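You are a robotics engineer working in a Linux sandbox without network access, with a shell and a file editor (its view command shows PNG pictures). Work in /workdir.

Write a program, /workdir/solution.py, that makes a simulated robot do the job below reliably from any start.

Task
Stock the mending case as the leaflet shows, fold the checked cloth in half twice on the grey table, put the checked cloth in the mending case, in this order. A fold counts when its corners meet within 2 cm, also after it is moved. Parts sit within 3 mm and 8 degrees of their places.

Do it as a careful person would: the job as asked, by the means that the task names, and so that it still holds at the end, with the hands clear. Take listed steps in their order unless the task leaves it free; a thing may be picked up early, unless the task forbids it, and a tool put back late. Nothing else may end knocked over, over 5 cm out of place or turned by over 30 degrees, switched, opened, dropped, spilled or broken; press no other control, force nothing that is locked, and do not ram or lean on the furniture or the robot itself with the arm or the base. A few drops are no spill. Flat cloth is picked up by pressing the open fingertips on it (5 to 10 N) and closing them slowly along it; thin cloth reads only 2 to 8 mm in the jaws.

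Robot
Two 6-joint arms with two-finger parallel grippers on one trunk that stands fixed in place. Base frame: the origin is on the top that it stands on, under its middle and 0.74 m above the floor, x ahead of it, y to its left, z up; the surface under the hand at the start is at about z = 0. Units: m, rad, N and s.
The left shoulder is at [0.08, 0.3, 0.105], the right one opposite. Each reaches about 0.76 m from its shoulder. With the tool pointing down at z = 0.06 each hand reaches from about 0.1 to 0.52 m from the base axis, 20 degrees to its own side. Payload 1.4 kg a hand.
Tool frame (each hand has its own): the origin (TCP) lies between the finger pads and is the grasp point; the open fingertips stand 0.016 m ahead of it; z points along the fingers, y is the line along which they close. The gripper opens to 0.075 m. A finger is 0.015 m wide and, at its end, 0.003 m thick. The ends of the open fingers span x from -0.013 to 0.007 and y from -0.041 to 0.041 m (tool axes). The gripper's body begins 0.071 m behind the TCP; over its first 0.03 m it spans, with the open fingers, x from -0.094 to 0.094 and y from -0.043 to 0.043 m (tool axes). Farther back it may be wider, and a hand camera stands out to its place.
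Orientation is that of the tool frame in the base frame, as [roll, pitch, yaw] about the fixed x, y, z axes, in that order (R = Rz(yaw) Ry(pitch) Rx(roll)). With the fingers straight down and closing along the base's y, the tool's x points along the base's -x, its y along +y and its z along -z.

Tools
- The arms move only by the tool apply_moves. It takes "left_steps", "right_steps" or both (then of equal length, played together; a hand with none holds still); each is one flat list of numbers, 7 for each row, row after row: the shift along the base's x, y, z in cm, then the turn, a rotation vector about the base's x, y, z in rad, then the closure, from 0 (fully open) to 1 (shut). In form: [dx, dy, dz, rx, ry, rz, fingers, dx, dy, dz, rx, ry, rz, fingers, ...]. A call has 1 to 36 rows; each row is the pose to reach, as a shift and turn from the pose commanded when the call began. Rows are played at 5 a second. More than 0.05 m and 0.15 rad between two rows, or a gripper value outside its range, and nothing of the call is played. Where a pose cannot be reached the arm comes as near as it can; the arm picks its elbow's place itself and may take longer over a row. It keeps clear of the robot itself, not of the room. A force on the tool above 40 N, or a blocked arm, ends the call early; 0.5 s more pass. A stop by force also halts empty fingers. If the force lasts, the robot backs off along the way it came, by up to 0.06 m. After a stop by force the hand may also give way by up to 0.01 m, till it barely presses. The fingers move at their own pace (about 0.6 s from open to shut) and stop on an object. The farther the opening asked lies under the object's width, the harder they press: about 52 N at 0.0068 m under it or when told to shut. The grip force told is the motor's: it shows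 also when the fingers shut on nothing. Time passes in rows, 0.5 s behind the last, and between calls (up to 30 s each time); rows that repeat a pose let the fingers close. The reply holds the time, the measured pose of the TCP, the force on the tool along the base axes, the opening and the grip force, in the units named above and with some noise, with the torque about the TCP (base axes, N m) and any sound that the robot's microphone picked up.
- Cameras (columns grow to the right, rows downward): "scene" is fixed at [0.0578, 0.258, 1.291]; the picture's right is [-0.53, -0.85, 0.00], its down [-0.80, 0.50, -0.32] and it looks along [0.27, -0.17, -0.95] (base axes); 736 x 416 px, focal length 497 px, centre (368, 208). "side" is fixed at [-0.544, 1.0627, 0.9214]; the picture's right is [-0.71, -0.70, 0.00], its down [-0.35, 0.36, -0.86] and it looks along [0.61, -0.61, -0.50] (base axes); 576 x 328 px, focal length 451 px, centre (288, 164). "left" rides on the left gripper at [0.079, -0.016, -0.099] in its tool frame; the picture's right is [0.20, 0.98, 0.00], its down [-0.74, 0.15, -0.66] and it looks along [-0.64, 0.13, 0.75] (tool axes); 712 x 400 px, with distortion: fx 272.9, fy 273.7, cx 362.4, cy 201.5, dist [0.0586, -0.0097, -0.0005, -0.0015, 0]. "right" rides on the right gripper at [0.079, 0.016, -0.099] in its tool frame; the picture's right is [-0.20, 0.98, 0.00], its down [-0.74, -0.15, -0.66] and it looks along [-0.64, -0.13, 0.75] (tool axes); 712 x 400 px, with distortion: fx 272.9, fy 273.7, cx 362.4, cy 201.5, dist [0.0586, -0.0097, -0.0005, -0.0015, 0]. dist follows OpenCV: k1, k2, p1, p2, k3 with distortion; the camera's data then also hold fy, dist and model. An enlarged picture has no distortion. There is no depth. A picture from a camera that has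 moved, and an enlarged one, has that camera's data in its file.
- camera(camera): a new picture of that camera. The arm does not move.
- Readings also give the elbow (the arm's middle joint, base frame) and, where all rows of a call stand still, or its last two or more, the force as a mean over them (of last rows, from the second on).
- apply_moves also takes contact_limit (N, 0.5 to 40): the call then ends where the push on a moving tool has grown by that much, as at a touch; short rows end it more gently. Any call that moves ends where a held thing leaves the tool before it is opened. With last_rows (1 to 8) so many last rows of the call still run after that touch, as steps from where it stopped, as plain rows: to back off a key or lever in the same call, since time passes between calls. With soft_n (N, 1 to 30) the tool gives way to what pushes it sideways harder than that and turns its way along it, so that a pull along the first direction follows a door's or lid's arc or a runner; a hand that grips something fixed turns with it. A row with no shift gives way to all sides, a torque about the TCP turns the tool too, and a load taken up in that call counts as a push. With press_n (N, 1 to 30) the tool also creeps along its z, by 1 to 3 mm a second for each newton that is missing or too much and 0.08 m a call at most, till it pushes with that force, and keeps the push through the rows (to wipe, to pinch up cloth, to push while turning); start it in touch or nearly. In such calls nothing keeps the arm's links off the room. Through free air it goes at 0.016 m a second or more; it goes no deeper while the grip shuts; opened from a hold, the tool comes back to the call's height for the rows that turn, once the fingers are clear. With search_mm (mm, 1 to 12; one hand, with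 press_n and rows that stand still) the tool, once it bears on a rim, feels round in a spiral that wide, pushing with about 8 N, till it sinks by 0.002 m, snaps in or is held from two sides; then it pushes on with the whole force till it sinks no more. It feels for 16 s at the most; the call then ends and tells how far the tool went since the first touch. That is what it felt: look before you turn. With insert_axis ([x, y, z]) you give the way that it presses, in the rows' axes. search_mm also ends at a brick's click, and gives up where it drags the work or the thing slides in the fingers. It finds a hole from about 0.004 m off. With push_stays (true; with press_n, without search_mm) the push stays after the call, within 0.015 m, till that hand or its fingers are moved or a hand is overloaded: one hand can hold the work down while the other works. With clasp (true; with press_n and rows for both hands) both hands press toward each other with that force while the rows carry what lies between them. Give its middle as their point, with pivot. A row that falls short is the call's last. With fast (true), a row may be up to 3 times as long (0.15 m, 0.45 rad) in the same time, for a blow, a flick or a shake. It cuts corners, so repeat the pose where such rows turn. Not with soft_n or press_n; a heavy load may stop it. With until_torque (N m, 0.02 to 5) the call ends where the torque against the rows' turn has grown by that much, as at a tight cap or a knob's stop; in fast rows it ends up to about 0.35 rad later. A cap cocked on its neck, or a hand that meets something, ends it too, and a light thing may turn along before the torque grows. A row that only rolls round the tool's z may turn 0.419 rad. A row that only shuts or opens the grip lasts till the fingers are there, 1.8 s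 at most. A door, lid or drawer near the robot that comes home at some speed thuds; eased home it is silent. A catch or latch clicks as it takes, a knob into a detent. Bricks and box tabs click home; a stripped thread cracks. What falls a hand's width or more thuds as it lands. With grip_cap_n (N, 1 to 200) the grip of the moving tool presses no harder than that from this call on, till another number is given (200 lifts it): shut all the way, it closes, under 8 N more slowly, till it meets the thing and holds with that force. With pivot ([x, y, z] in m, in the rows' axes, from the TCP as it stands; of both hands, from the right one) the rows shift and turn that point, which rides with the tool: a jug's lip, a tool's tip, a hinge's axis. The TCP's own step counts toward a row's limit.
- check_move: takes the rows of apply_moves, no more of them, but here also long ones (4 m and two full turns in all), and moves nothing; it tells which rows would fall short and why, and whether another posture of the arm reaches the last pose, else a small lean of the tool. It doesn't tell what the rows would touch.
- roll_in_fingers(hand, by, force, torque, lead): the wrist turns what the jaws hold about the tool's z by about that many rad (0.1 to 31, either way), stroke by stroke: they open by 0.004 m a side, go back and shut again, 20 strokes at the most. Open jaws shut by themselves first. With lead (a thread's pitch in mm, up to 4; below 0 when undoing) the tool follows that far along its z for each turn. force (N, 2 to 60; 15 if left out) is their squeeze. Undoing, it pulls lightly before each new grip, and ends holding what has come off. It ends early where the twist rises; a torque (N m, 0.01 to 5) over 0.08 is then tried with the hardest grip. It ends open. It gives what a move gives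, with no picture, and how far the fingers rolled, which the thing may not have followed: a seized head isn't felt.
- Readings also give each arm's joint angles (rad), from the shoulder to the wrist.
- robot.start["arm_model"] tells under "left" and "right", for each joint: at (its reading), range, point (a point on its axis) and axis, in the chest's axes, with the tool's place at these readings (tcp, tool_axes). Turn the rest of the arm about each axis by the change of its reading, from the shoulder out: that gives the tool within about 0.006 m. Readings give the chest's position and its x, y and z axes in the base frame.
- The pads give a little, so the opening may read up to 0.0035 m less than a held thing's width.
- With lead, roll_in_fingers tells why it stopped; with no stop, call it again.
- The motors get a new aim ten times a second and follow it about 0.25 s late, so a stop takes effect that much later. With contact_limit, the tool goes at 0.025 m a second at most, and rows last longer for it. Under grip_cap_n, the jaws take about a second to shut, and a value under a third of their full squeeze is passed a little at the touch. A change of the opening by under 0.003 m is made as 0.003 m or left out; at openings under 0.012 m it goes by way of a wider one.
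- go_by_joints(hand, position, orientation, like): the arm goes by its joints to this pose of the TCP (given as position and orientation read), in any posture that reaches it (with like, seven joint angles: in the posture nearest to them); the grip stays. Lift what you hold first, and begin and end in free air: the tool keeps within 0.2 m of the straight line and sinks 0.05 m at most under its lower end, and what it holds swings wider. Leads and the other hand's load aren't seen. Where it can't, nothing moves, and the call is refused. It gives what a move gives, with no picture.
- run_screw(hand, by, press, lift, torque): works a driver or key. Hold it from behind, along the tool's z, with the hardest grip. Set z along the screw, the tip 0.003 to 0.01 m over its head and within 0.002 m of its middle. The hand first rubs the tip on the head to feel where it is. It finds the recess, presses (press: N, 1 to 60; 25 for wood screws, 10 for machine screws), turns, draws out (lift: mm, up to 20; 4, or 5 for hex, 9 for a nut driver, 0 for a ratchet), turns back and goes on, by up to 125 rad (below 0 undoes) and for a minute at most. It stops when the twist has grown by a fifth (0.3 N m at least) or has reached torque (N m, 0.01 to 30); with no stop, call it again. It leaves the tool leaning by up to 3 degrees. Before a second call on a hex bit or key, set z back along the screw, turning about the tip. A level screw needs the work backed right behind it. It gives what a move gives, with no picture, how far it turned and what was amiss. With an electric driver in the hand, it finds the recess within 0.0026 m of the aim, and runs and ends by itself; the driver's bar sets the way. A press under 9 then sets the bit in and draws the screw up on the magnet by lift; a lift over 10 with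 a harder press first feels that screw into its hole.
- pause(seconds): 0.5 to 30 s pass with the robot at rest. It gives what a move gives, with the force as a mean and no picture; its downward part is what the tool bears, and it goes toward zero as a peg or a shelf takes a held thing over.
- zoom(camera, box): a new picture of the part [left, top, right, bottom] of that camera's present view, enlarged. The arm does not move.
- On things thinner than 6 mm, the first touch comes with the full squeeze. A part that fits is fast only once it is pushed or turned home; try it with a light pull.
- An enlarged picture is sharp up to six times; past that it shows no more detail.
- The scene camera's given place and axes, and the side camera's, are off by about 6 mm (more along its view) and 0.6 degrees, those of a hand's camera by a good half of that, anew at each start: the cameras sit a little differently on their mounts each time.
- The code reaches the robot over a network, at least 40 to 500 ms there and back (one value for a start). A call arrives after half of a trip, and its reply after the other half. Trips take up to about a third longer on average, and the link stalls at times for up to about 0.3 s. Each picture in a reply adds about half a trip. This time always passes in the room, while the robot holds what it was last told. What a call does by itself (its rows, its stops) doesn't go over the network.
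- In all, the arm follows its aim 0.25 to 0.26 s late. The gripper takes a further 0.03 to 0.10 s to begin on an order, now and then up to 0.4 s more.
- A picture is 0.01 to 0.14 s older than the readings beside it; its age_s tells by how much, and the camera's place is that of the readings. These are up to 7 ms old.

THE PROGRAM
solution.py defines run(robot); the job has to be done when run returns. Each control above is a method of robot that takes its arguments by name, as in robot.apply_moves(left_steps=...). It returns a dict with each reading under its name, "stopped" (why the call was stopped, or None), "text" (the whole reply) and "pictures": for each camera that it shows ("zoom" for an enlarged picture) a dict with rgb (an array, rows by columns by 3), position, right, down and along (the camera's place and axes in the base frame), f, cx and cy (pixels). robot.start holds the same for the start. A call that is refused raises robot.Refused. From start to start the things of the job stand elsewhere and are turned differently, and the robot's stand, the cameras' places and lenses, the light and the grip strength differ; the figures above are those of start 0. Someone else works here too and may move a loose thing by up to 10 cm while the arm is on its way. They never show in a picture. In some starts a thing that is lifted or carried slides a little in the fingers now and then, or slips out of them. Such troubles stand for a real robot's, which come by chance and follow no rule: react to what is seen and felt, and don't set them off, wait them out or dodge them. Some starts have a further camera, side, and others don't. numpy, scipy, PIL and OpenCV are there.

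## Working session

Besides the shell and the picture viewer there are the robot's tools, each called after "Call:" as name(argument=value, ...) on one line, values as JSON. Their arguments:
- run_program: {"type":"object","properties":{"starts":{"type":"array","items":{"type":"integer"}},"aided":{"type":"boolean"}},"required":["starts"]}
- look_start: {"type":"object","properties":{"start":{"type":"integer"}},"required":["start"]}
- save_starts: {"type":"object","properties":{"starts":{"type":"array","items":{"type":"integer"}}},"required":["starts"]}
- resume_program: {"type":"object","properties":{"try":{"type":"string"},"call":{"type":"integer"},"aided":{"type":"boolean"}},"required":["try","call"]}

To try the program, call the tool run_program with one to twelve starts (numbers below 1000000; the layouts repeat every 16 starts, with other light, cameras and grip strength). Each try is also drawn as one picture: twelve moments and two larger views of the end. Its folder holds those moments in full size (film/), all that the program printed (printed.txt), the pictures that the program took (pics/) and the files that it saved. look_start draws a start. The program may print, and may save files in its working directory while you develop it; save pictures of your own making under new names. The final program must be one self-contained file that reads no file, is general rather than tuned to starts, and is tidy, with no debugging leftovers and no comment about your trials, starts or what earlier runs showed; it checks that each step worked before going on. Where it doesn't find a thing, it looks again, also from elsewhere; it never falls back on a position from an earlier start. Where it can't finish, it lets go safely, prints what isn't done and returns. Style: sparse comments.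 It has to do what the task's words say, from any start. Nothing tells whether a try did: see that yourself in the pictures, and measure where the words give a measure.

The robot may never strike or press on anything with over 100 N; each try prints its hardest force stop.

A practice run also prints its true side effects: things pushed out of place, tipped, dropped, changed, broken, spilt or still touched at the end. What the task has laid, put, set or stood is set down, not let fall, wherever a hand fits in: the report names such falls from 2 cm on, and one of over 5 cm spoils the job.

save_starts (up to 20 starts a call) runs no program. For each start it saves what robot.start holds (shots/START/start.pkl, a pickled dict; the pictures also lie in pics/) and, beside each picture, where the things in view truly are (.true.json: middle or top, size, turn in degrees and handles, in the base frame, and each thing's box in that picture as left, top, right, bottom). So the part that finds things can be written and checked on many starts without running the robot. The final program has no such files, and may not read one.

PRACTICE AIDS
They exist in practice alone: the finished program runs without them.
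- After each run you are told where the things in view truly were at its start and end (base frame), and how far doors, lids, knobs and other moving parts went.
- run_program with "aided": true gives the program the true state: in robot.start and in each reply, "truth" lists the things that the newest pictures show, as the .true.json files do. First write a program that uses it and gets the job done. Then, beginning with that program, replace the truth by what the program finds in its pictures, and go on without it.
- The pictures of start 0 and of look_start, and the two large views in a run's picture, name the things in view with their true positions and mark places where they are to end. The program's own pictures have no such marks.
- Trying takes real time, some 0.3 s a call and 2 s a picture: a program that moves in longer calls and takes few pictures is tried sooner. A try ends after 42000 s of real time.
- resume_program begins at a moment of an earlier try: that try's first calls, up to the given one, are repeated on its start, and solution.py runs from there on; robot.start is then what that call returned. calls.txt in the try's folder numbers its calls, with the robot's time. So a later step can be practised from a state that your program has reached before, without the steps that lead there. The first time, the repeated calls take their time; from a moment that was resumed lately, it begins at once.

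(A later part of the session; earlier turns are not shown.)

View /workdir/v/a.png

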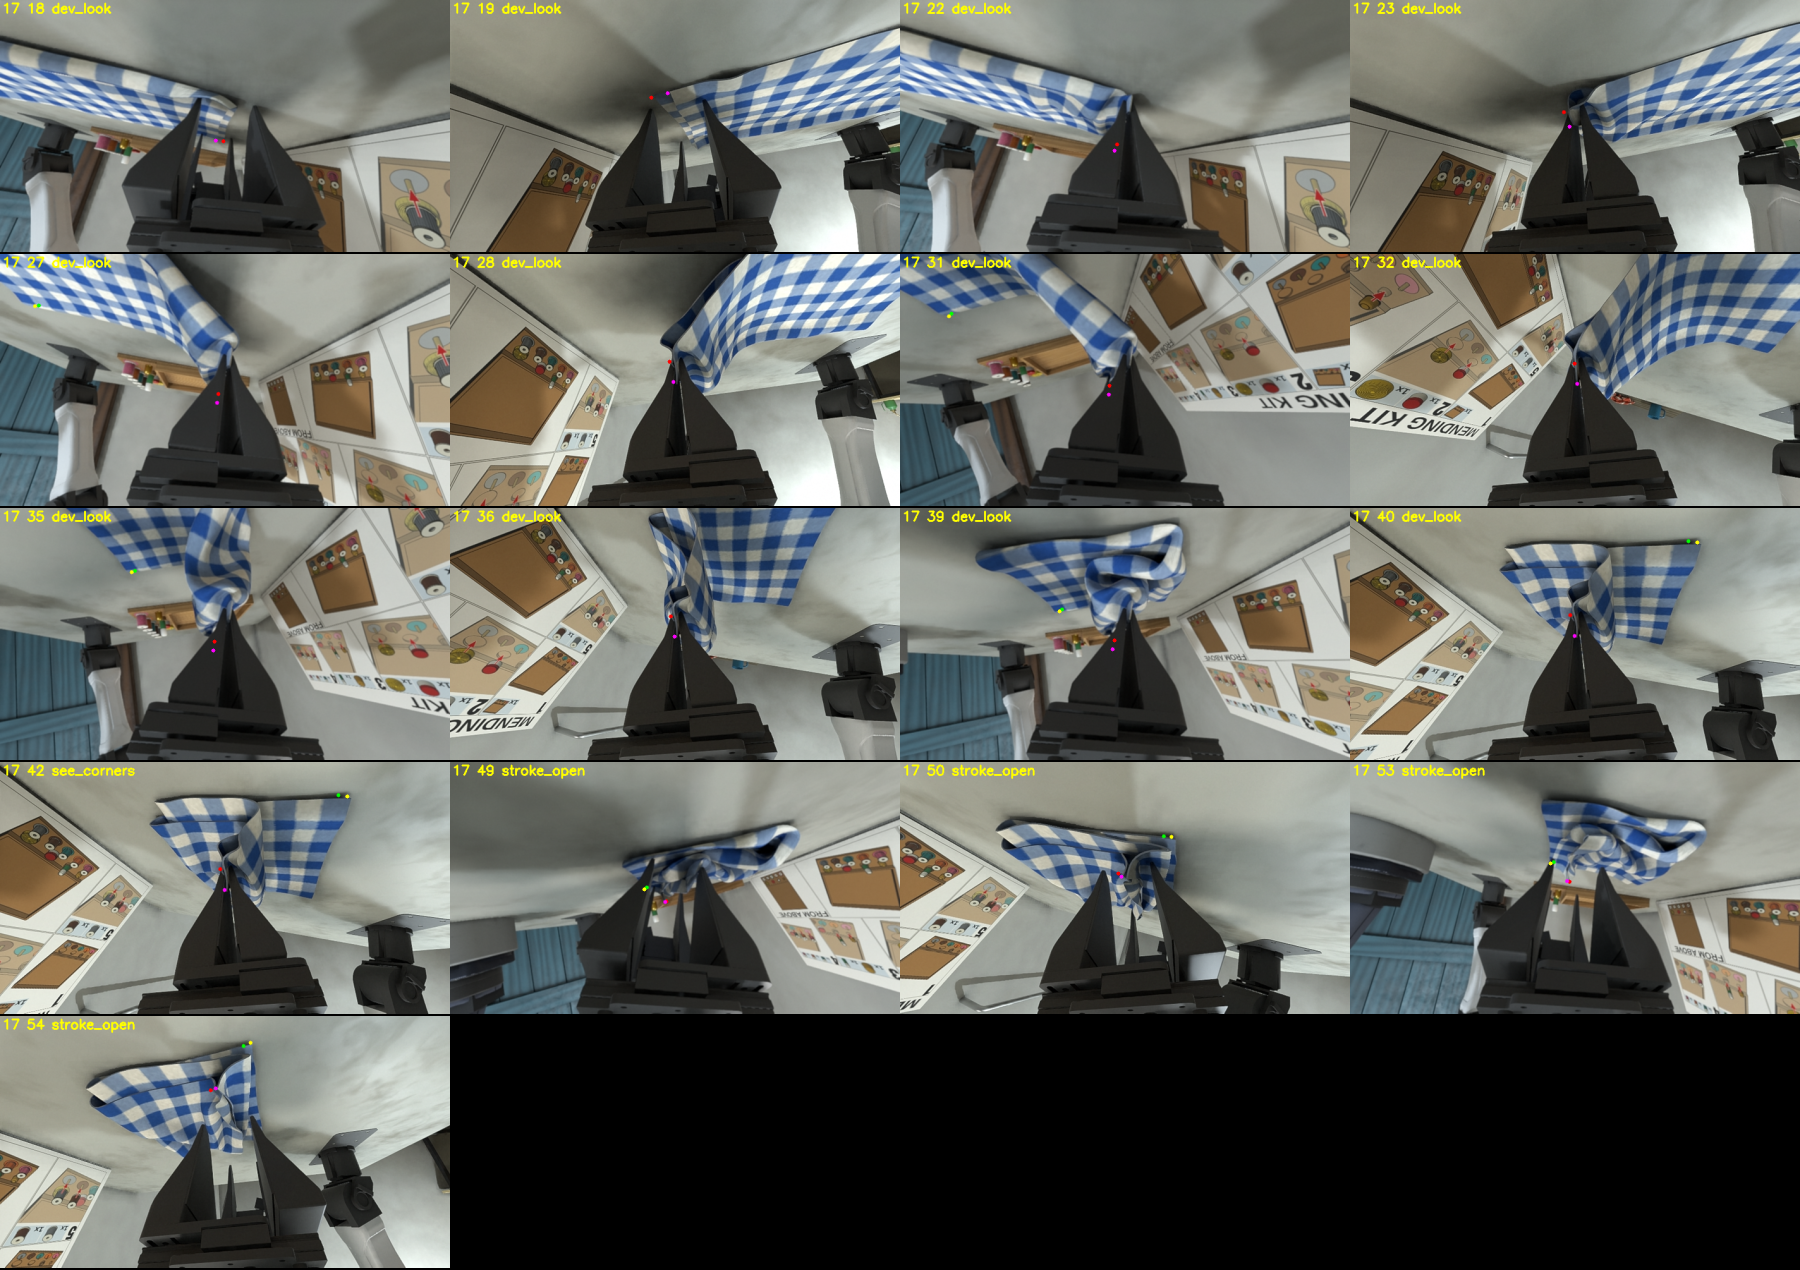

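```bash
cd /workdir && cat > e.py <<'E'
from ed import *
f='7_cloth.py'
sub(f,"T = dict(","T = dict(mid=(-.09, .12, .3), low=(-.06, .05, .3), last=((-.025, .04, .3), (-.004, .016, .35)), tilt2=.35, ")
sub(f,"self.go((-.09, .12, .3))","self.go(T['mid'])")
sub(f,"self.go((-.06, .05, .3))","self.go(T['low'])")
sub(f,"self.go((-.025, .04, .3), (-.004, .016, .35))","self.go(*T['last'])")
sub(f,"self.settle(0, .01, .35)","self.settle(0, .01, T['tilt2'])")
sub(f,"self.tool(arm, 0, .01, .35, gap)","self.tool(arm, 0, .01, T['tilt2'], gap)")
E
python3 e.py; cat > x/var.py <<'E'
T.update(mid=(-.055,.14,.6),low=(-.015,.075,.6),last=((0,.04,.6),(0,.016,.45)))
E
python3 rb.py "136_start*" ready2 x/var.py x/c13.py
```

```text
136_start16:ready2:573 136_start17:ready2:537 136_start18:ready2:501 136_start19:ready2:500 136_start20:ready2:481 136_start23:ready2:513 136_start24:ready2:647 136_start25:ready2:487 136_start26:ready2:552 136_start27:ready2:601 2426 lines
```

Call:
resume_program(try="136_start17", call=537, aided=true)

```text
start 17: the program ran to its end; ended at 848 s after 72 calls; force stops 0; side effects: none; picture: runs/139_start17/film.png
truly, at the start (base frame, m): cotton spool middle [0.13, -0.549, 0.017], turned 121.0 degrees; cotton spool middle [0.202, -0.575, 0.017], turned -163.0 degrees; cotton spool middle [0.37, -0.457, 0.017], turned -91.0 degrees; cotton spool middle [0.022, -0.419, 0.017], turned 75.0 degrees; cotton spool middle [0.473, -0.537, 0.017], turned 107.0 degrees; pin pot middle [0.28, -0.479, 0.013], turned 41.0 degrees; thimble middle [0.557, -0.437, 0.011], turned 62.0 degrees; needle tube middle [0.431, -0.588, 0.031], turned 64.0 degrees; tape measure middle [0.617, -0.387, 0.008], turned 70.0 degrees; checked cloth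 middle [0.334, 0.078, 0.001], its own corners [[0.124, 0.201, 0.002], [0.21, -0.121, 0.001], [0.533, -0.041, 0.001], [0.446, 0.281, 0.001]], 100% lying open; grey table top [0.298, -0.07, 0.0], turned -90.0 degrees; mending case top [0.391, -0.292, 0.005], turned -90.0 degrees; mending case middle [0.348, -0.292, 0.017], turned -90.0 degrees; mending kit leaflet middle [0.614, 0.014, 0.143], turned -91.0 degrees
truly, at the end (base frame, m): cotton spool middle [0.211, -0.202, 0.028], turned -88.0 degrees; cotton spool middle [0.212, -0.247, 0.028], turned -36.0 degrees; cotton spool middle [0.211, -0.292, 0.028], turned -84.0 degrees; cotton spool middle [0.212, -0.337, 0.028], turned -118.0 degrees; cotton spool middle [0.211, -0.382, 0.028], turned 147.0 degrees; pin pot middle [0.252, -0.308, 0.018], turned 97.0 degrees; thimble middle [0.254, -0.202, 0.022], turned 89.0 degrees; needle tube middle [0.253, -0.25, 0.036], turned 115.0 degrees; tape measure middle [0.253, -0.377, 0.013], turned 102.0 degrees; checked cloth middle [0.306, 0.061, 0.005], its own corners [[0.218, -0.022, 0.002], [0.251, -0.019, 0.001], [0.246, -0.023, 0.003], [0.232, -0.033, 0.003]], 29% lying open; grey table top [0.298, -0.07, 0.0], turned -90.0 degrees; mending case top [0.391, -0.292, 0.005], turned -90.0 degrees; mending case middle [0.348, -0.292, 0.017], turned -90.0 degrees; mending kit leaflet middle [0.614, 0.014, 0.143], turned -91.0 degrees
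```

```bash
cd /workdir; ./lg 139_start17 "now|held|aim|corner|GAP|cloth|TIGHT|CRASH" | cut -c1-170; python3 wv.py 139_start17 4 450 "cam!='scene' and 33<n<56 and who!='see_corners'"
```

```text
12 778s corner l see_corners
13 778s corner r see_corners 0:3,-1,1 3:-9,-2,3
17 786s now pressed 462,-19,1 132,-37,1 127,-38,3 451,-23,2 | 434,122,2 446,5,2
21 790s now shut 440,-11,15 141,-36,1 135,-36,3 439,-12,25 | 429,119,3 435,9,3
24 793s GAP 3.1 3.1
26 795s now lift 416,-10,88 141,-36,1 136,-37,3 415,-12,99 | 401,117,80 412,9,79
30 799s now top 451,6,176 264,-26,1 260,-27,3 446,6,183 | 458,133,170 457,22,164
34 802s now mid 331,4,150 264,-26,1 259,-27,3 325,4,157 | 334,134,144 336,21,140
38 805s now low 290,5,87 264,-26,1 259,-27,3 284,5,94 | 294,134,79 295,22,77
42 805s corner r see_corners 1:3,10,1 2:-2,9,3
42 805s held r0:11,-2,-2 r3:7,-1,-10 gaps 3.1 3.1
42 805s aim [-19.2 -29.5 0. ]
46 813s now down 286,-17,30 264,-26,1 260,-29,3 281,-18,38 | 272,110,14 287,-0,18
48 815s now wide 288,-18,37 255,-24,1 251,-27,2 272,-24,27 | 260,106,13 274,0,14
52 818s now open 277,-16,44 249,-27,1 244,-31,2 250,-29,34 | 253,111,51 264,-7,52
59 827s now open 232,-29,5 260,-23,1 255,-27,2 234,-35,5 | 266,110,51 280,-7,50
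64 836s now open 229,-22,2 262,-19,1 257,-23,3 243,-33,3 | 266,111,52 279,-21,48
72 848s cloth sheet [313. 59.] 0.06 [179. 175.] 0.91 | @237,-24 3:14,-11,1 2:28,-1,1 1:33,3,-1 | max 33 0.025 0.29
pictures 25 views 24
8
```

View /workdir/v/a.png

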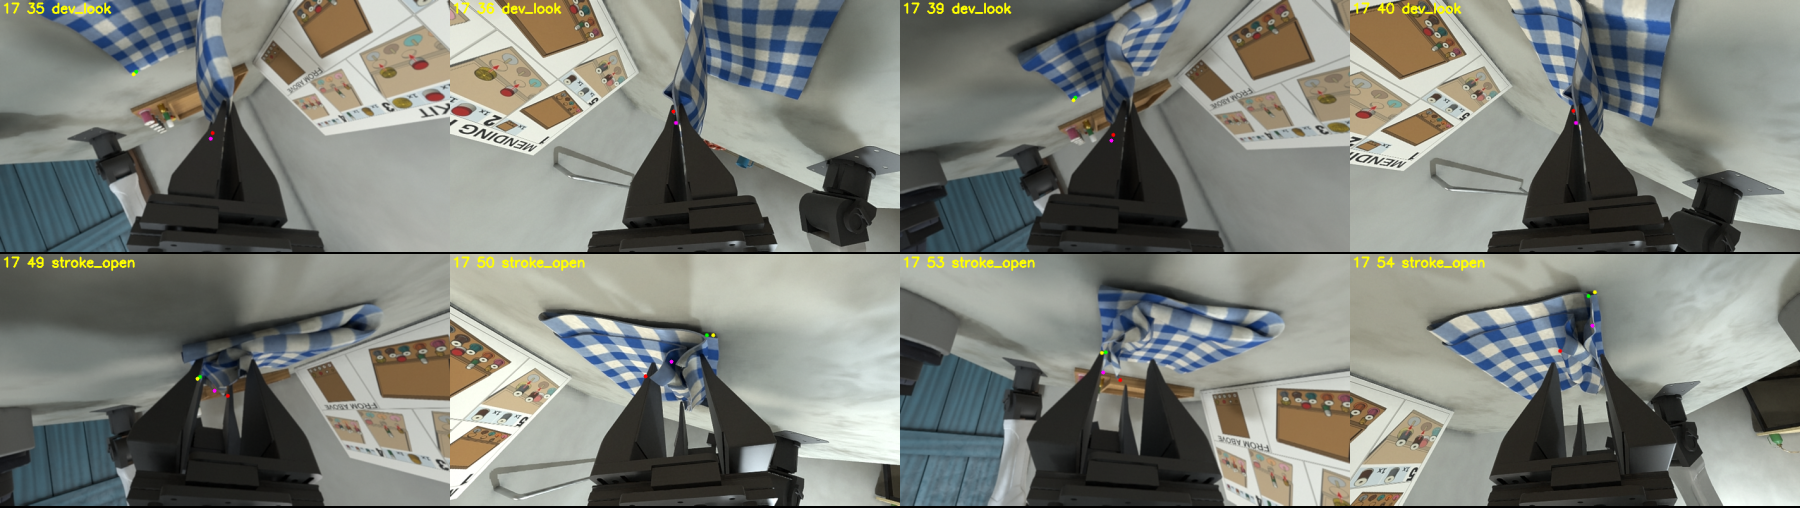

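```bash
cd /workdir && for r in $(ls runs | grep -E "^10[345]_" | head -8); do echo $r; ./lg $r "now (down|wide|open)" | cut -c1-120 | grep now; done; python3 wv.py "136_start*" 5 380 "cam=='right' and who=='stroke_open'"
```

```text
103_start2
68 100s now down 449,243,1 442,-91,2 415,-96,8 426,233,11 | 425,223,8 418,-79,10
72 102s now wide 449,243,1 442,-90,2 431,-95,5 440,231,6 | 443,223,11 433,-79,11
76 105s now open 449,243,1 442,-90,2 431,-95,5 440,231,6 | 443,224,33 433,-80,37
139 210s now down 278,-56,23 254,-63,1 249,-64,3 270,-56,35 | 266,81,14 276,-29,17
141 212s now wide 270,-59,26 244,-59,1 238,-61,2 245,-62,24 | 254,78,12 265,-28,15
145 215s now open 246,-64,15 239,-61,1 233,-63,2 234,-66,9 | 248,82,53 252,-35,52
152 225s now open 247,-67,10 253,-61,1 247,-64,3 248,-67,8 | 259,81,50 272,-35,52
157 234s now open 255,-68,9 263,-59,1 257,-62,2 258,-67,7 | 261,83,50 268,-49,50
103_start29
68 104s now down 442,294,1 441,-40,2 411,-45,9 419,284,12 | 421,273,7 412,-30,10
72 106s now wide 442,294,1 441,-40,2 430,-45,4 434,282,7 | 439,273,11 428,-32,13
76 109s now open 442,294,1 441,-40,2 430,-45,4 434,282,7 | 439,273,37 430,-32,44
140 221s now down 258,-6,23 247,-14,1 240,-16,3 253,-14,33 | 252,125,13 259,15,16
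142 223s now wide 245,-17,12 242,-13,1 233,-14,1 236,-22,10 | 240,123,12 248,16,12
146 226s now open 240,-17,13 237,-14,1 228,-16,2 231,-22,12 | 234,126,52 240,9,53
153 237s now open 251,-19,10 249,-12,1 240,-14,2 243,-21,9 | 246,128,51 257,9,50
158 246s now open 255,-17,8 256,-10,1 247,-12,2 250,-19,7 | 244,128,50 254,-5,49
103_start45
72 110s now down 449,280,1 441,-53,2 411,-60,9 425,270,11 | 425,259,8 411,-44,9
76 113s now wide 450,280,1 442,-53,1 431,-59,4 440,269,7 | 441,258,11 426,-45,14
80 115s now open 450,280,1 442,-53,1 431,-59,4 440,269,7 | 443,258,38 428,-47,45
144 225s now down 285,-10,28 264,-19,1 255,-18,4 268,-15,36 | 268,118,14 274,7,16
146 227s now wide 275,-22,23 266,-20,1 256,-20,1 255,-28,12 | 258,114,14 263,6,10
150 230s now open 262,-19,24 263,-19,1 254,-19,1 253,-27,11 | 248,118,52 254,1,52
157 241s now open 263,-18,15 272,-15,1 262,-15,1 262,-24,8 | 261,118,52 270,-0,48
162 250s now open 250,-15,11 262,-12,1 252,-11,1 251,-21,7 | 263,119,53 258,-18,47
103_start61
71 108s now down 447,290,1 440,-44,2 408,-50,10 422,279,10 | 421,267,9 408,-35,10
75 111s now wide 447,290,1 440,-44,1 427,-50,4 435,276,6 | 439,267,11 423,-37,12
79 114s now open 447,290,1 440,-44,1 427,-50,4 435,276,6 | 439,267,35 425,-38,44
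143 225s now down 276,-3,28 262,-16,1 255,-11,1 274,-8,30 | 270,119,15 279,9,15
145 227s now wide 260,-8,24 253,-15,1 244,-11,1 252,-15,21 | 259,117,14 268,10,13
149 231s now open 254,-11,21 249,-17,1 240,-12,1 244,-20,12 | 251,122,51 258,3,53
156 241s now open 257,-5,6 261,-15,1 252,-12,1 256,-19,6 | 266,120,53 275,2,47
161 251s now open 258,-6,6 262,-14,1 254,-10,1 257,-18,4 | 268,120,53 264,-16,47
103_start77
72 102s now down 439,290,1 439,-43,1 409,-49,12 416,280,9 | 415,268,7 410,-36,10
76 104s now wide 439,290,1 440,-43,1 430,-48,5 431,278,6 | 432,267,10 425,-38,12
80 107s now open 439,290,1 440,-43,1 430,-48,5 431,278,6 | 432,268,34 427,-38,44
144 211s now down 279,-5,32 267,-15,1 263,-16,3 275,-8,38 | 276,119,17 283,13,18
146 213s now wide 275,-14,12 267,-15,1 264,-17,2 251,-18,5 | 264,121,13 266,10,8
150 216s now open 263,-15,17 265,-15,1 262,-17,2 249,-17,5 | 254,124,51 260,6,52
157 225s now open 255,-12,5 275,-13,1 272,-15,2 258,-17,4 | 271,124,53 275,4,47
162 235s now open 258,-14,5 277,-13,1 274,-15,2 260,-17,4 | 268,125,52 266,-12,47
103_start9
67 116s now down 439,264,1 437,-70,2 410,-74,11 417,255,11 | 415,243,7 412,-60,10
71 120s now wide 441,264,1 437,-69,2 431,-73,4 436,255,4 | 432,241,11 427,-60,12
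75 123s now open 441,264,1 437,-69,2 431,-73,4 436,255,4 | 433,243,37 426,-63,39
138 245s now down 272,-48,25 255,-44,2 250,-50,2 271,-51,25 | 266,86,15 275,-26,14
140 248s now wide 257,-44,25 244,-41,0 237,-46,1 254,-46,27 | 254,84,12 265,-24,12
144 252s now open 249,-48,19 239,-43,1 232,-48,1 238,-52,17 | 248,88,52 256,-30,52
151 264s now open 256,-45,11 250,-40,1 243,-46,2 245,-51,11 | 260,88,52 271,-29,49
156 274s now open 254,-41,8 254,-40,1 247,-45,2 253,-51,8 | 260,87,52 270,-44,46
104_start0
74 142s now down 454,368,1 428,35,1 396,33,11 426,360,11 | 426,347,8 398,47,10
78 147s now wide 454,368,1 428,36,1 412,33,5 438,358,5 | 446,347,10 412,43,13
82 151s now open 454,368,1 428,36,1 412,33,5 438,358,5 | 446,347,35 413,42,45
194 379s now down 287,87,20 264,78,1 260,82,2 282,96,28 | 282,220,13 287,106,14
196 382s now wide 282,84,17 253,82,1 248,87,2 257,96,25 | 276,219,15 278,109,13
200 387s now open 257,81,18 243,79,1 239,83,2 239,89,10 | 264,219,52 267,103,54
207 400s now open 250,86,11 254,82,1 250,86,2 249,91,9 | 274,220,53 285,102,45
212 412s now open 249,91,10 253,87,1 250,91,2 249,95,8 | 276,219,54 271,83,45
104_start109
68 98s now down 445,288,1 441,-45,1 413,-49,10 420,279,9 | 419,266,8 413,-36,9
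72 100s now wide 445,288,1 441,-45,1 430,-49,4 434,277,6 | 436,265,11 427,-38,13
76 102s now open 445,288,1 441,-45,1 430,-49,4 434,277,6 | 435,266,32 429,-37,44
140 207s now down 278,7,26 253,-9,1 249,-9,3 274,4,39 | 275,130,14 280,19,17
142 209s now wide 259,-5,22 245,-7,1 240,-8,3 246,2,36 | 264,128,13 270,19,13
146 212s now open 247,-7,14 237,-11,1 232,-13,2 226,-7,9 | 255,131,52 259,13,54
153 222s now open 254,-10,9 250,-10,1 245,-12,2 237,-9,7 | 270,131,52 276,13,49
158 232s now open 253,-9,8 250,-8,1 246,-10,2 238,-7,6 | 268,130,53 266,-6,46
20
```

View /workdir/v/a.png

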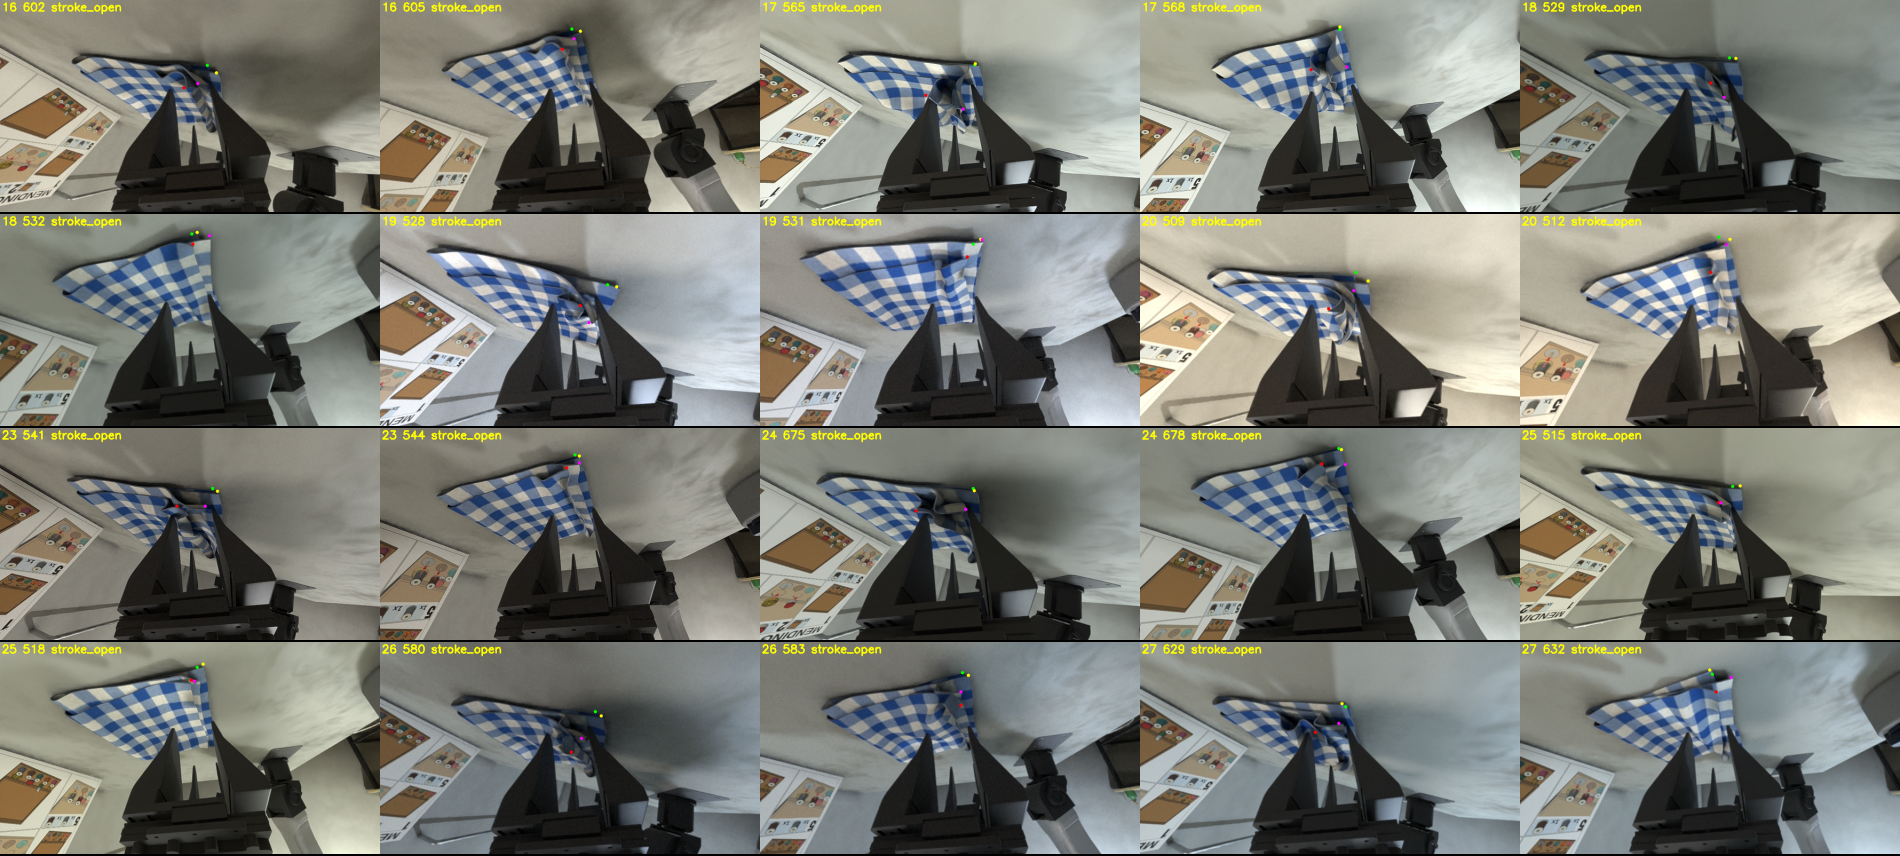

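```bash
cd /workdir && cat > f3.py <<'E'
"""f3.py REGEX: fold-2 kinematics from 'now' lines"""
import sys,os,re,numpy as np
for r in sorted(os.listdir('runs')):
    if not re.match(sys.argv[1],r): continue
    N=[]
    for l in open(f'runs/{r}/log.txt'):
        w=l.split()
        if len(w)>3 and w[2]=='now': N.append((w[3],np.array([eval(x) for x in w[4:] if x!='|'],float)))
        if len(w)>3 and w[2]=='GAP' and len(w)==5: gap='/'.join(w[3:])
    tags=[t for t,_ in N]
    if 'pressed' not in tags: continue
    i=len(tags)-1-tags[::-1].index('pressed'); N=N[i:]; d={}
    for t,v in N: d.setdefault(t,[]).append(v)
    if 'down' not in d or 'open' not in d: continue
    p,s,dn,o=d['pressed'][0],d['shut'][0],d['down'][0],d['open']
    f=lambda v:','.join(f'{x:.0f}' for x in np.atleast_1d(v))
    print(r.replace('_start','/'),gap,'depth0,3',f(p[[0,3],0]-p[5,0]+20.5),'inset',f(p[5,1]-p[[0,3],1]),'LR',f(p[4,0]-p[5,0]),'| inner moved L,R',f(s[4:,0]-p[4:,0]+20.5),'strip',f(s[1,:2]-p[1,:2]),'| shut 0',f(s[0]-s[5]),'3',f(s[3]-s[5]),'| tip',f(dn[5,0]-dn[1,0]),'c0',f([v[0,0]-v[1,0] for v in [dn]+o]),'c3',f([v[3,0]-v[1,0] for v in [dn]+o]))
E
python3 f3.py "10[3-5]|13[589]"
```

```text
103/2 2.5/3.1 depth0,3 32,20 inset 28,30 LR -24 | inner moved L,R 18,12 strip 10,14 | shut 0 8,-24,6 3 5,-27,17 | tip 22 c0 24,7,-6,-8 c3 16,-5,-5,-5
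103/29 2.1/2.1 depth0,3 36,22 inset 27,28 LR -10 | inner moved L,R 14,12 strip 7,5 | shut 0 3,-16,10 3 4,-29,18 | tip 12 c0 11,3,2,-1 c3 6,-6,-6,-6
103/45 2.9/3.4 depth0,3 38,26 inset 27,29 LR -15 | inner moved L,R 10,14 strip 14,0 | shut 0 16,-20,5 3 6,-24,22 | tip 10 c0 21,-1,-9,-12 c3 4,-10,-10,-11
103/61 3.0/3.3 depth0,3 36,24 inset 24,23 LR -14 | inner moved L,R 12,10 strip 7,7 | shut 0 3,-12,14 3 1,-17,18 | tip 17 c0 14,5,-4,-4 c3 12,-5,-5,-5
103/77 7.4/3.2 depth0,3 38,26 inset 23,26 LR -9 | inner moved L,R 12,12 strip 10,1 | shut 0 3,-19,13 3 1,-23,18 | tip 16 c0 12,-2,-20,-19 c3 8,-16,-17,-17
103/9 2.4/3.1 depth0,3 38,28 inset 25,27 LR -13 | inner moved L,R 14,14 strip 11,1 | shut 0 3,-22,10 3 2,-25,12 | tip 20 c0 17,10,6,0 c3 16,-1,-5,-1
104/0 3.4/3.1 depth0,3 38,26 inset 23,16 LR -6 | inner moved L,R 14,12 strip 6,6 | shut 0 2,-20,8 3 4,-12,16 | tip 23 c0 23,14,-4,-4 c3 18,-4,-5,-4
104/109 2.7/3.0 depth0,3 38,28 inset 26,27 LR -17 | inner moved L,R 12,14 strip 10,8 | shut 0 3,-12,11 3 4,-16,25 | tip 27 c0 25,10,4,3 c3 21,-11,-13,-12
104/125 3.0/3.3 depth0,3 36,24 inset 25,28 LR -14 | inner moved L,R 14,12 strip 12,1 | shut 0 4,-23,8 3 8,-26,16 | tip 21 c0 21,10,-3,-5 c3 17,0,-1,0
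104/13 2.8/2.4 depth0,3 32,32 inset 23,27 LR -24 | inner moved L,R 20,12 strip 6,-4 | shut 0 5,-11,23 3 6,-28,27 | tip 25 c0 20,6,5,4 c3 19,-3,-2,-2
104/141 2.5/2.9 depth0,3 20,32 inset 11,24 LR -19 | inner moved L,R 20,10 strip 8,-5 | shut 0 4,-3,16 3 3,-23,4 | tip 22 c0 18,-6,-13,-15 c3 23,-8,-8,-15
104/157 2.6/3.4 depth0,3 36,22 inset 26,27 LR -14 | inner moved L,R 10,12 strip 11,3 | shut 0 17,-18,5 3 6,-26,20 | tip 23 c0 36,8,-15,-15 c3 19,-21,-22,-23
104/6 2.7/2.7 depth0,3 38,24 inset 24,32 LR -15 | inner moved L,R 14,14 strip 11,2 | shut 0 6,-9,11 3 9,-27,20 | tip 27 c0 25,-6,-9,-10 c3 23,-14,-14,-15
104/93 2.5/3.4 depth0,3 36,24 inset 26,29 LR -14 | inner moved L,R 12,12 strip 15,3 | shut 0 16,-19,5 3 6,-24,20 | tip 23 c0 35,12,-42,-38 c3 19,-17,-16,-15
105/109 2.5/2.2 depth0,3 38,24 inset 21,23 LR -18 | inner moved L,R 12,10 strip 13,7 | shut 0 4,-13,9 3 6,-15,26 | tip 27 c0 26,12,-5,-6 c3 20,-3,-14,-14
105/141 2.9/2.5 depth0,3 36,26 inset 22,26 LR -26 | inner moved L,R 20,14 strip 14,-8 | shut 0 11,-23,8 3 3,-18,24 | tip 17 c0 22,9,4,-1 c3 11,-2,-2,-2
105/157 2.6/3.2 depth0,3 36,22 inset 20,24 LR -15 | inner moved L,R 14,8 strip 9,6 | shut 0 5,-21,-1 3 7,-23,11 | tip 30 c0 34,4,-12,-15 c3 29,-5,-17,-17
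105/173 2.9/2.9 depth0,3 36,26 inset 24,29 LR -32 | inner moved L,R 20,14 strip 12,-6 | shut 0 8,-27,11 3 8,-28,15 | tip 11 c0 15,4,3,3 c3 8,-3,-3,-2
105/189 2.2/1.9 depth0,3 36,24 inset 21,22 LR -14 | inner moved L,R 12,14 strip 6,4 | shut 0 3,-14,-2 3 3,-16,-1 | tip 14 c0 16,4,-6,-16 c3 15,-14,-15,-17
105/2 3.1/2.8 depth0,3 30,16 inset 24,29 LR -25 | inner moved L,R 14,8 strip 7,12 | shut 0 1,-25,2 3 3,-28,10 | tip 20 c0 19,5,-29,-25 c3 17,2,1,2
105/45 3.0/2.9 depth0,3 38,24 inset 20,25 LR -43 | inner moved L,R 22,14 strip 8,-5 | shut 0 3,-10,8 3 5,-15,6 | tip 18 c0 16,11,10,11 c3 17,8,5,3
105/93 2.9/2.3 depth0,3 34,20 inset 25,29 LR -30 | inner moved L,R 20,14 strip 9,-6 | shut 0 5,-24,9 3 3,-22,8 | tip 10 c0 9,4,0,1 c3 9,2,0,5
135/0 8.4/3.1 depth0,3 38,26 inset 21,22 LR -5 | inner moved L,R 14,14 strip 9,1 | shut 0 3,-5,12 3 4,-11,25 | tip 27 c0 25,4,5,8 c3 21,-17,-19,-18
135/13 2.8/1.8 depth0,3 34,24 inset 26,29 LR -13 | inner moved L,R 12,12 strip 8,2 | shut 0 5,-13,6 3 10,-27,18 | tip 15 c0 14,7,6,-1 c3 10,-3,-3,-4
135/2 2.8/3.4 depth0,3 32,20 inset 29,31 LR -24 | inner moved L,R 12,12 strip 16,4 | shut 0 13,-26,-4 3 9,-27,16 | tip 15 c0 24,1,-8,-8 c3 9,-6,-7,-5
135/45 3.4/2.7 depth0,3 38,24 inset 26,24 LR -18 | inner moved L,R 14,12 strip 6,2 | shut 0 3,-10,10 3 3,-13,18 | tip 22 c0 20,-11,-13,-14 c3 16,-18,-18,-18
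135/6 3.0/3.2 depth0,3 38,24 inset 23,28 LR -16 | inner moved L,R 14,10 strip 10,5 | shut 0 6,-23,5 3 12,-27,12 | tip 16 c0 19,5,-7,-8 c3 13,1,-1,-1
135/9 3.2/2.6 depth0,3 36,28 inset 24,27 LR -16 | inner moved L,R 14,12 strip 12,6 | shut 0 3,-17,12 3 4,-16,23 | tip 18 c0 13,-2,-6,-6 c3 8,-16,-16,-16
138/17 2.4/2.4 depth0,3 36,24 inset 24,27 LR -12 | inner moved L,R 14,12 strip 13,16 | shut 0 9,-23,10 3 7,-23,21 | tip 18 c0 16,30,-34,-36 c3 11,26,-34,-39
139/17 3.1/3.1 depth0,3 36,26 inset 24,28 LR -12 | inner moved L,R 16,10 strip 9,1 | shut 0 5,-20,12 3 4,-21,22 | tip 23 c0 22,28,-28,-33 c3 17,1,-26,-19
```

```bash
cd /workdir && cat > wv2.py <<'E'
"""wv2.py RUNGLOB cols width cam offsets: views around first stroke_open"""
from devlib import *
ims=[]
for d in sorted(sum([glob.glob(f'/workdir/runs/{g}') for g in sys.argv[1].split(',')],[])):
    tcase=truecase(int(d.split('start')[1]))
    V=[m for m in runviews(d.split('/')[-1]) if m['camera']==sys.argv[4]]
    I=[i for i,m in enumerate(V) if 'stroke_open' in m['who']]
    if not I: continue
    for o in eval(sys.argv[5]):
        m=V[I[0]+o]; im=cv2.imread(m['file']); h,w=im.shape[:2]
        for c in m['truth']:
            if 'own_corners' in c:
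                for uv,col in zip(load(m).project(apply(m['case']@inverse(tcase),c['own_corners'])),((0,0,255),(0,255,0),(0,255,255),(255,0,255))): dots(im,uv,col,3)
        im=im[int(h*.05):int(h*.7),int(w*.15):int(w*.85)].copy()
        cv2.putText(im,d.split('/')[-1],(3,20),0,.7,(0,255,255),2); ims.append(im)
mont(ims,'v/a.png',int(sys.argv[2]),int(sys.argv[3])); print(len(ims))
E
python3 wv2.py "136_start*" 4 480 right "[-1]"
```

```text
10
```

View /workdir/v/a.png

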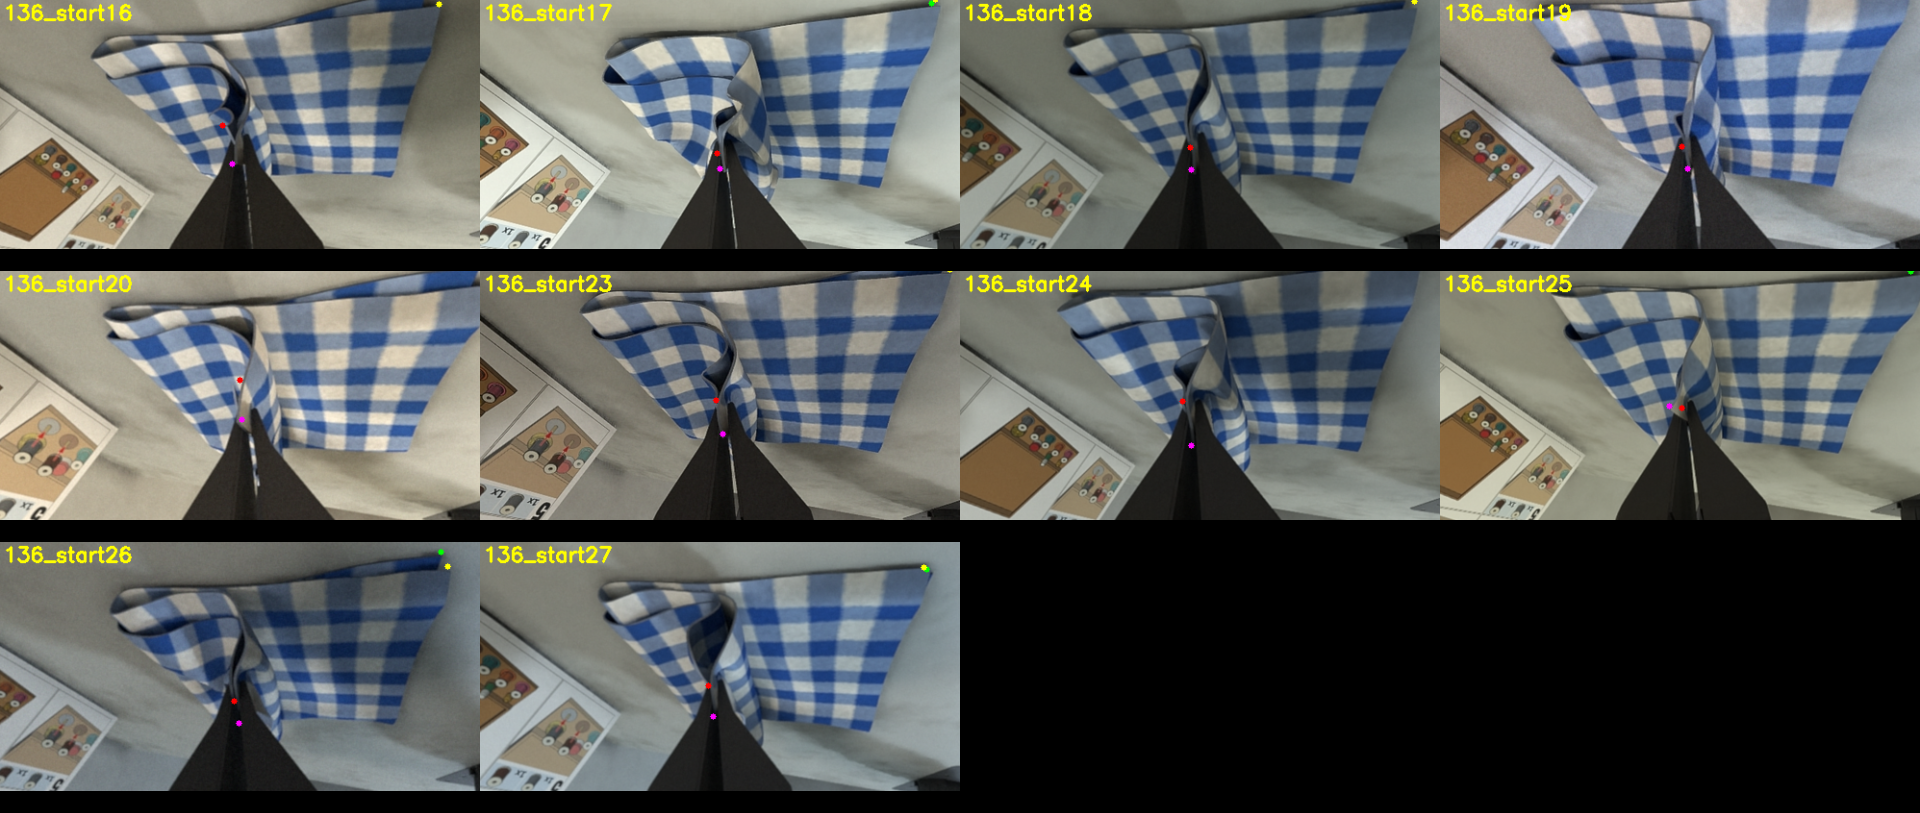

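```bash
cd /workdir && cat devlib.py | head -60; python3 - <<'E'
from devlib import *
ims=[]
for d in sorted(glob.glob('runs/13[5689]_*')):
    V=runviews(d.split('/')[-1]); I=[i for i,m in enumerate(V) if 'stroke_open' in m['who']]
    if not I: continue
    m=[m for m in V[:I[0]] if m['camera']=='scene'][-1]; im=cv2.imread(m['file']); cv2.putText(im,d[5:],(3,25),0,.9,(0,255,255),2); ims.append(im)
mont(ims[:12],'v/a.png',4,400)
E
```

```text
import glob,pickle,json,sys,time
from mont import mont
def dev(*a,level=1,**k):
    if level<=VERB: print(*[np.round(x,4) if isinstance(x,(np.ndarray,float,np.floating)) else x for x in a])
VERB=1
for f in sorted(glob.glob('/workdir/src/[0-9]*.py')): exec(compile(open(f).read(),f,'exec'))
np.set_printoptions(precision=4,suppress=True,linewidth=200)
def picframe(p): return pose(p['position'],Rotation.from_matrix(np.array([p['right'],p['down'],p['along']]).T).as_matrix())
def shot(i,name='scene'):
    p=pickle.load(open(f'/workdir/shots/{i}/start.pkl','rb'))['pictures'][name]; rgb=p['rgb']
    if 'dist' in p:
        K=np.array([[p['f'],0,p['cx']-.5],[0,p['fy'],p['cy']-.5],[0,0,1]]); K2=K.copy(); K2[1,1]=p['f']; rgb=cv2.undistort(rgb,K,p['dist'],None,K2)
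    return View(rgb,p['f'],(p['cx'],p['cy']),picframe(p),tint(grey_of(rgb))-TABLE_TINT)
def truth(i):
    T={}
    for j in range(i%16,36,16):
      for f in glob.glob(f'/workdir/shots/{j}/pics/*.true.json'):
        for t in json.load(open(f))['things']: T[(t['name'],tuple(t.get('centre',t.get('top'))))]=t
    return list(T.values())
def bgr(v): return np.ascontiguousarray(v.rgb[...,::-1].astype(np.uint8))
def dots(im,uv,col=(0,255,0),r=0):
    for u,v in uv.reshape(-1,2):
        if 0<=u<im.shape[1]-1 and 0<=v<im.shape[0]-1: cv2.circle(im,(int(round(u)),int(round(v))),r,col,-1)
    return im
def truecase(i):
    tr=[t for t in truth(i) if t['name']=='mending case' and 'top' in t][0]['top']; return pose([tr[0]-.18,tr[1],0])
def trueparts(i):
    T=[t for t in json.load(open(f'/workdir/v/parts.json'))[str(i%16)].items()]
    return {k:np.array(v+[0.]) for k,v in T}
def fingers_in_camera(gap,mount=CAMERA):
    return [apply(inverse(mount),[[x,s*(gap/2+t),z] for x,z in FINGER for t in (0,finger_thickness(z))]) for s in (1,-1)]
def picview(f,cast=None,gap=.075):
    p=json.load(open(f[:-4]+'.json')); rgb=cv2.imread(f)[...,::-1]
    if 'dist' in p:
        K=np.array([[p['f'],0,p['cx']-.5],[0,p['fy'],p['cy']-.5],[0,0,1]]); K2=K.copy(); K2[1,1]=p['f']; rgb=cv2.undistort(rgb,K,np.array(p['dist']),None,K2)
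    return View(rgb,p['f'],(p['cx'],p['cy']),picframe(p),tint(grey_of(rgb))-TABLE_TINT if cast is None else cast,fingers_in_camera(gap) if gap is not None else ())

def runviews(run):
    """views of a run: list of dicts with .view loaded lazily"""
    d=glob.glob(f'/workdir/runs/{run}')[0]; out=[]
    with open(d+'/views.pkl','rb') as f:
        while True:
            try: out.append(pickle.load(f))
            except EOFError: break
    fs=sorted(glob.glob(d+'/pics/*_zoom.png'),key=lambda f:int(f.split('/')[-1].split('_')[0]))
    if len(fs)!=len(out): print('pictures',len(fs),'views',len(out))
    for m,f in zip(out[::-1],fs[::-1]): m['file']=f
    return out
def load(m): return View(cv2.imread(m['file'])[...,::-1],m['focal'],m['centre'],m['frame'],m['cast'],m['screens'])
def state(f):
    import io
    class U(pickle.Unpickler):
        def persistent_load(self, name): return globals()[name]
    return U(open('/workdir/runs/'+f,'rb')).load()
pictures 25 views 24
pictures 25 views 24
```

View /workdir/v/a.png

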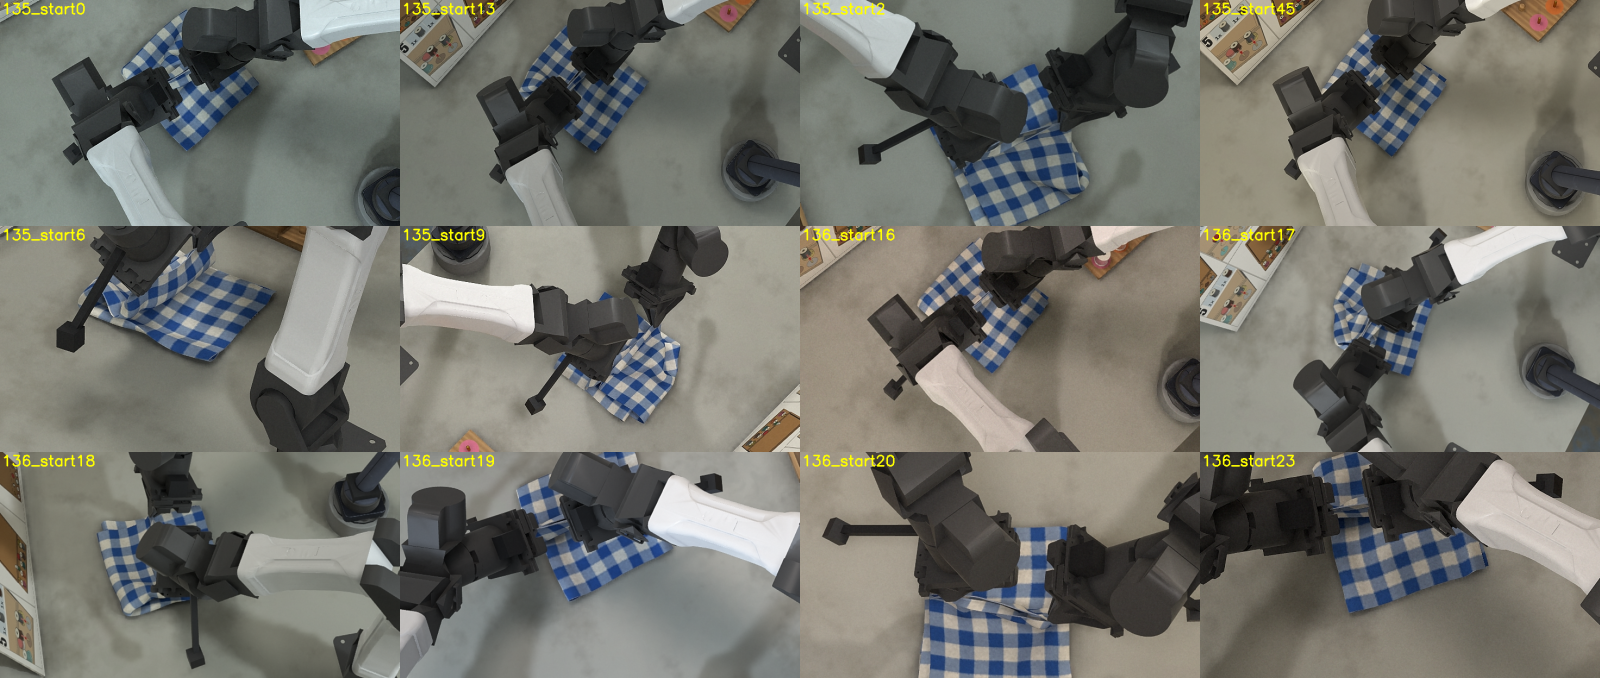

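```bash
cd /workdir && cat > wv3.py <<'E'
"""wv3.py RUNGLOB cols width offsets: right views cropped round the true corners"""
from devlib import *
ims=[]
for d in sorted(sum([glob.glob(f'/workdir/runs/{g}') for g in sys.argv[1].split(',')],[])):
    tcase=truecase(int(d.split('start')[1]))
    V=[m for m in runviews(d.split('/')[-1]) if m['camera']=='right']
    I=[i for i,m in enumerate(V) if 'stroke_open' in m['who']]
    if not I: continue
    for o in eval(sys.argv[4]):
        m=V[I[0]+o]; im=cv2.imread(m['file']); c=[c for c in m['truth'] if 'own_corners' in c][0]; v=load(m)
        P=apply(m['case']@inverse(tcase),c['own_corners']); uv=v.project(P); mid=v.project(P.mean(0)+[.02,.015,.005]); s=v.scale(P.mean(0))*.06
        k=200/s; M=np.array([[k,0,200-k*mid[0]],[0,k,150-k*mid[1]]]); im=cv2.warpAffine(im,M,(400,300),flags=cv2.INTER_CUBIC)
        for p,col in zip(uv,((0,0,255),(0,255,0),(0,255,255),(255,0,255))): dots(im,M@[*p,1],col,3)
        im=im[::-1,::-1].copy(); cv2.putText(im,d.split('/')[-1],(3,290),0,.6,(0,255,255),2); ims.append(im)
mont(ims,'v/a.png',int(sys.argv[2]),int(sys.argv[3])); print(len(ims))
E
python3 wv3.py "136_start*,139*,104_start93" 6 330 "[1,2]"
```

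```text
pictures 25 views 24
24
```

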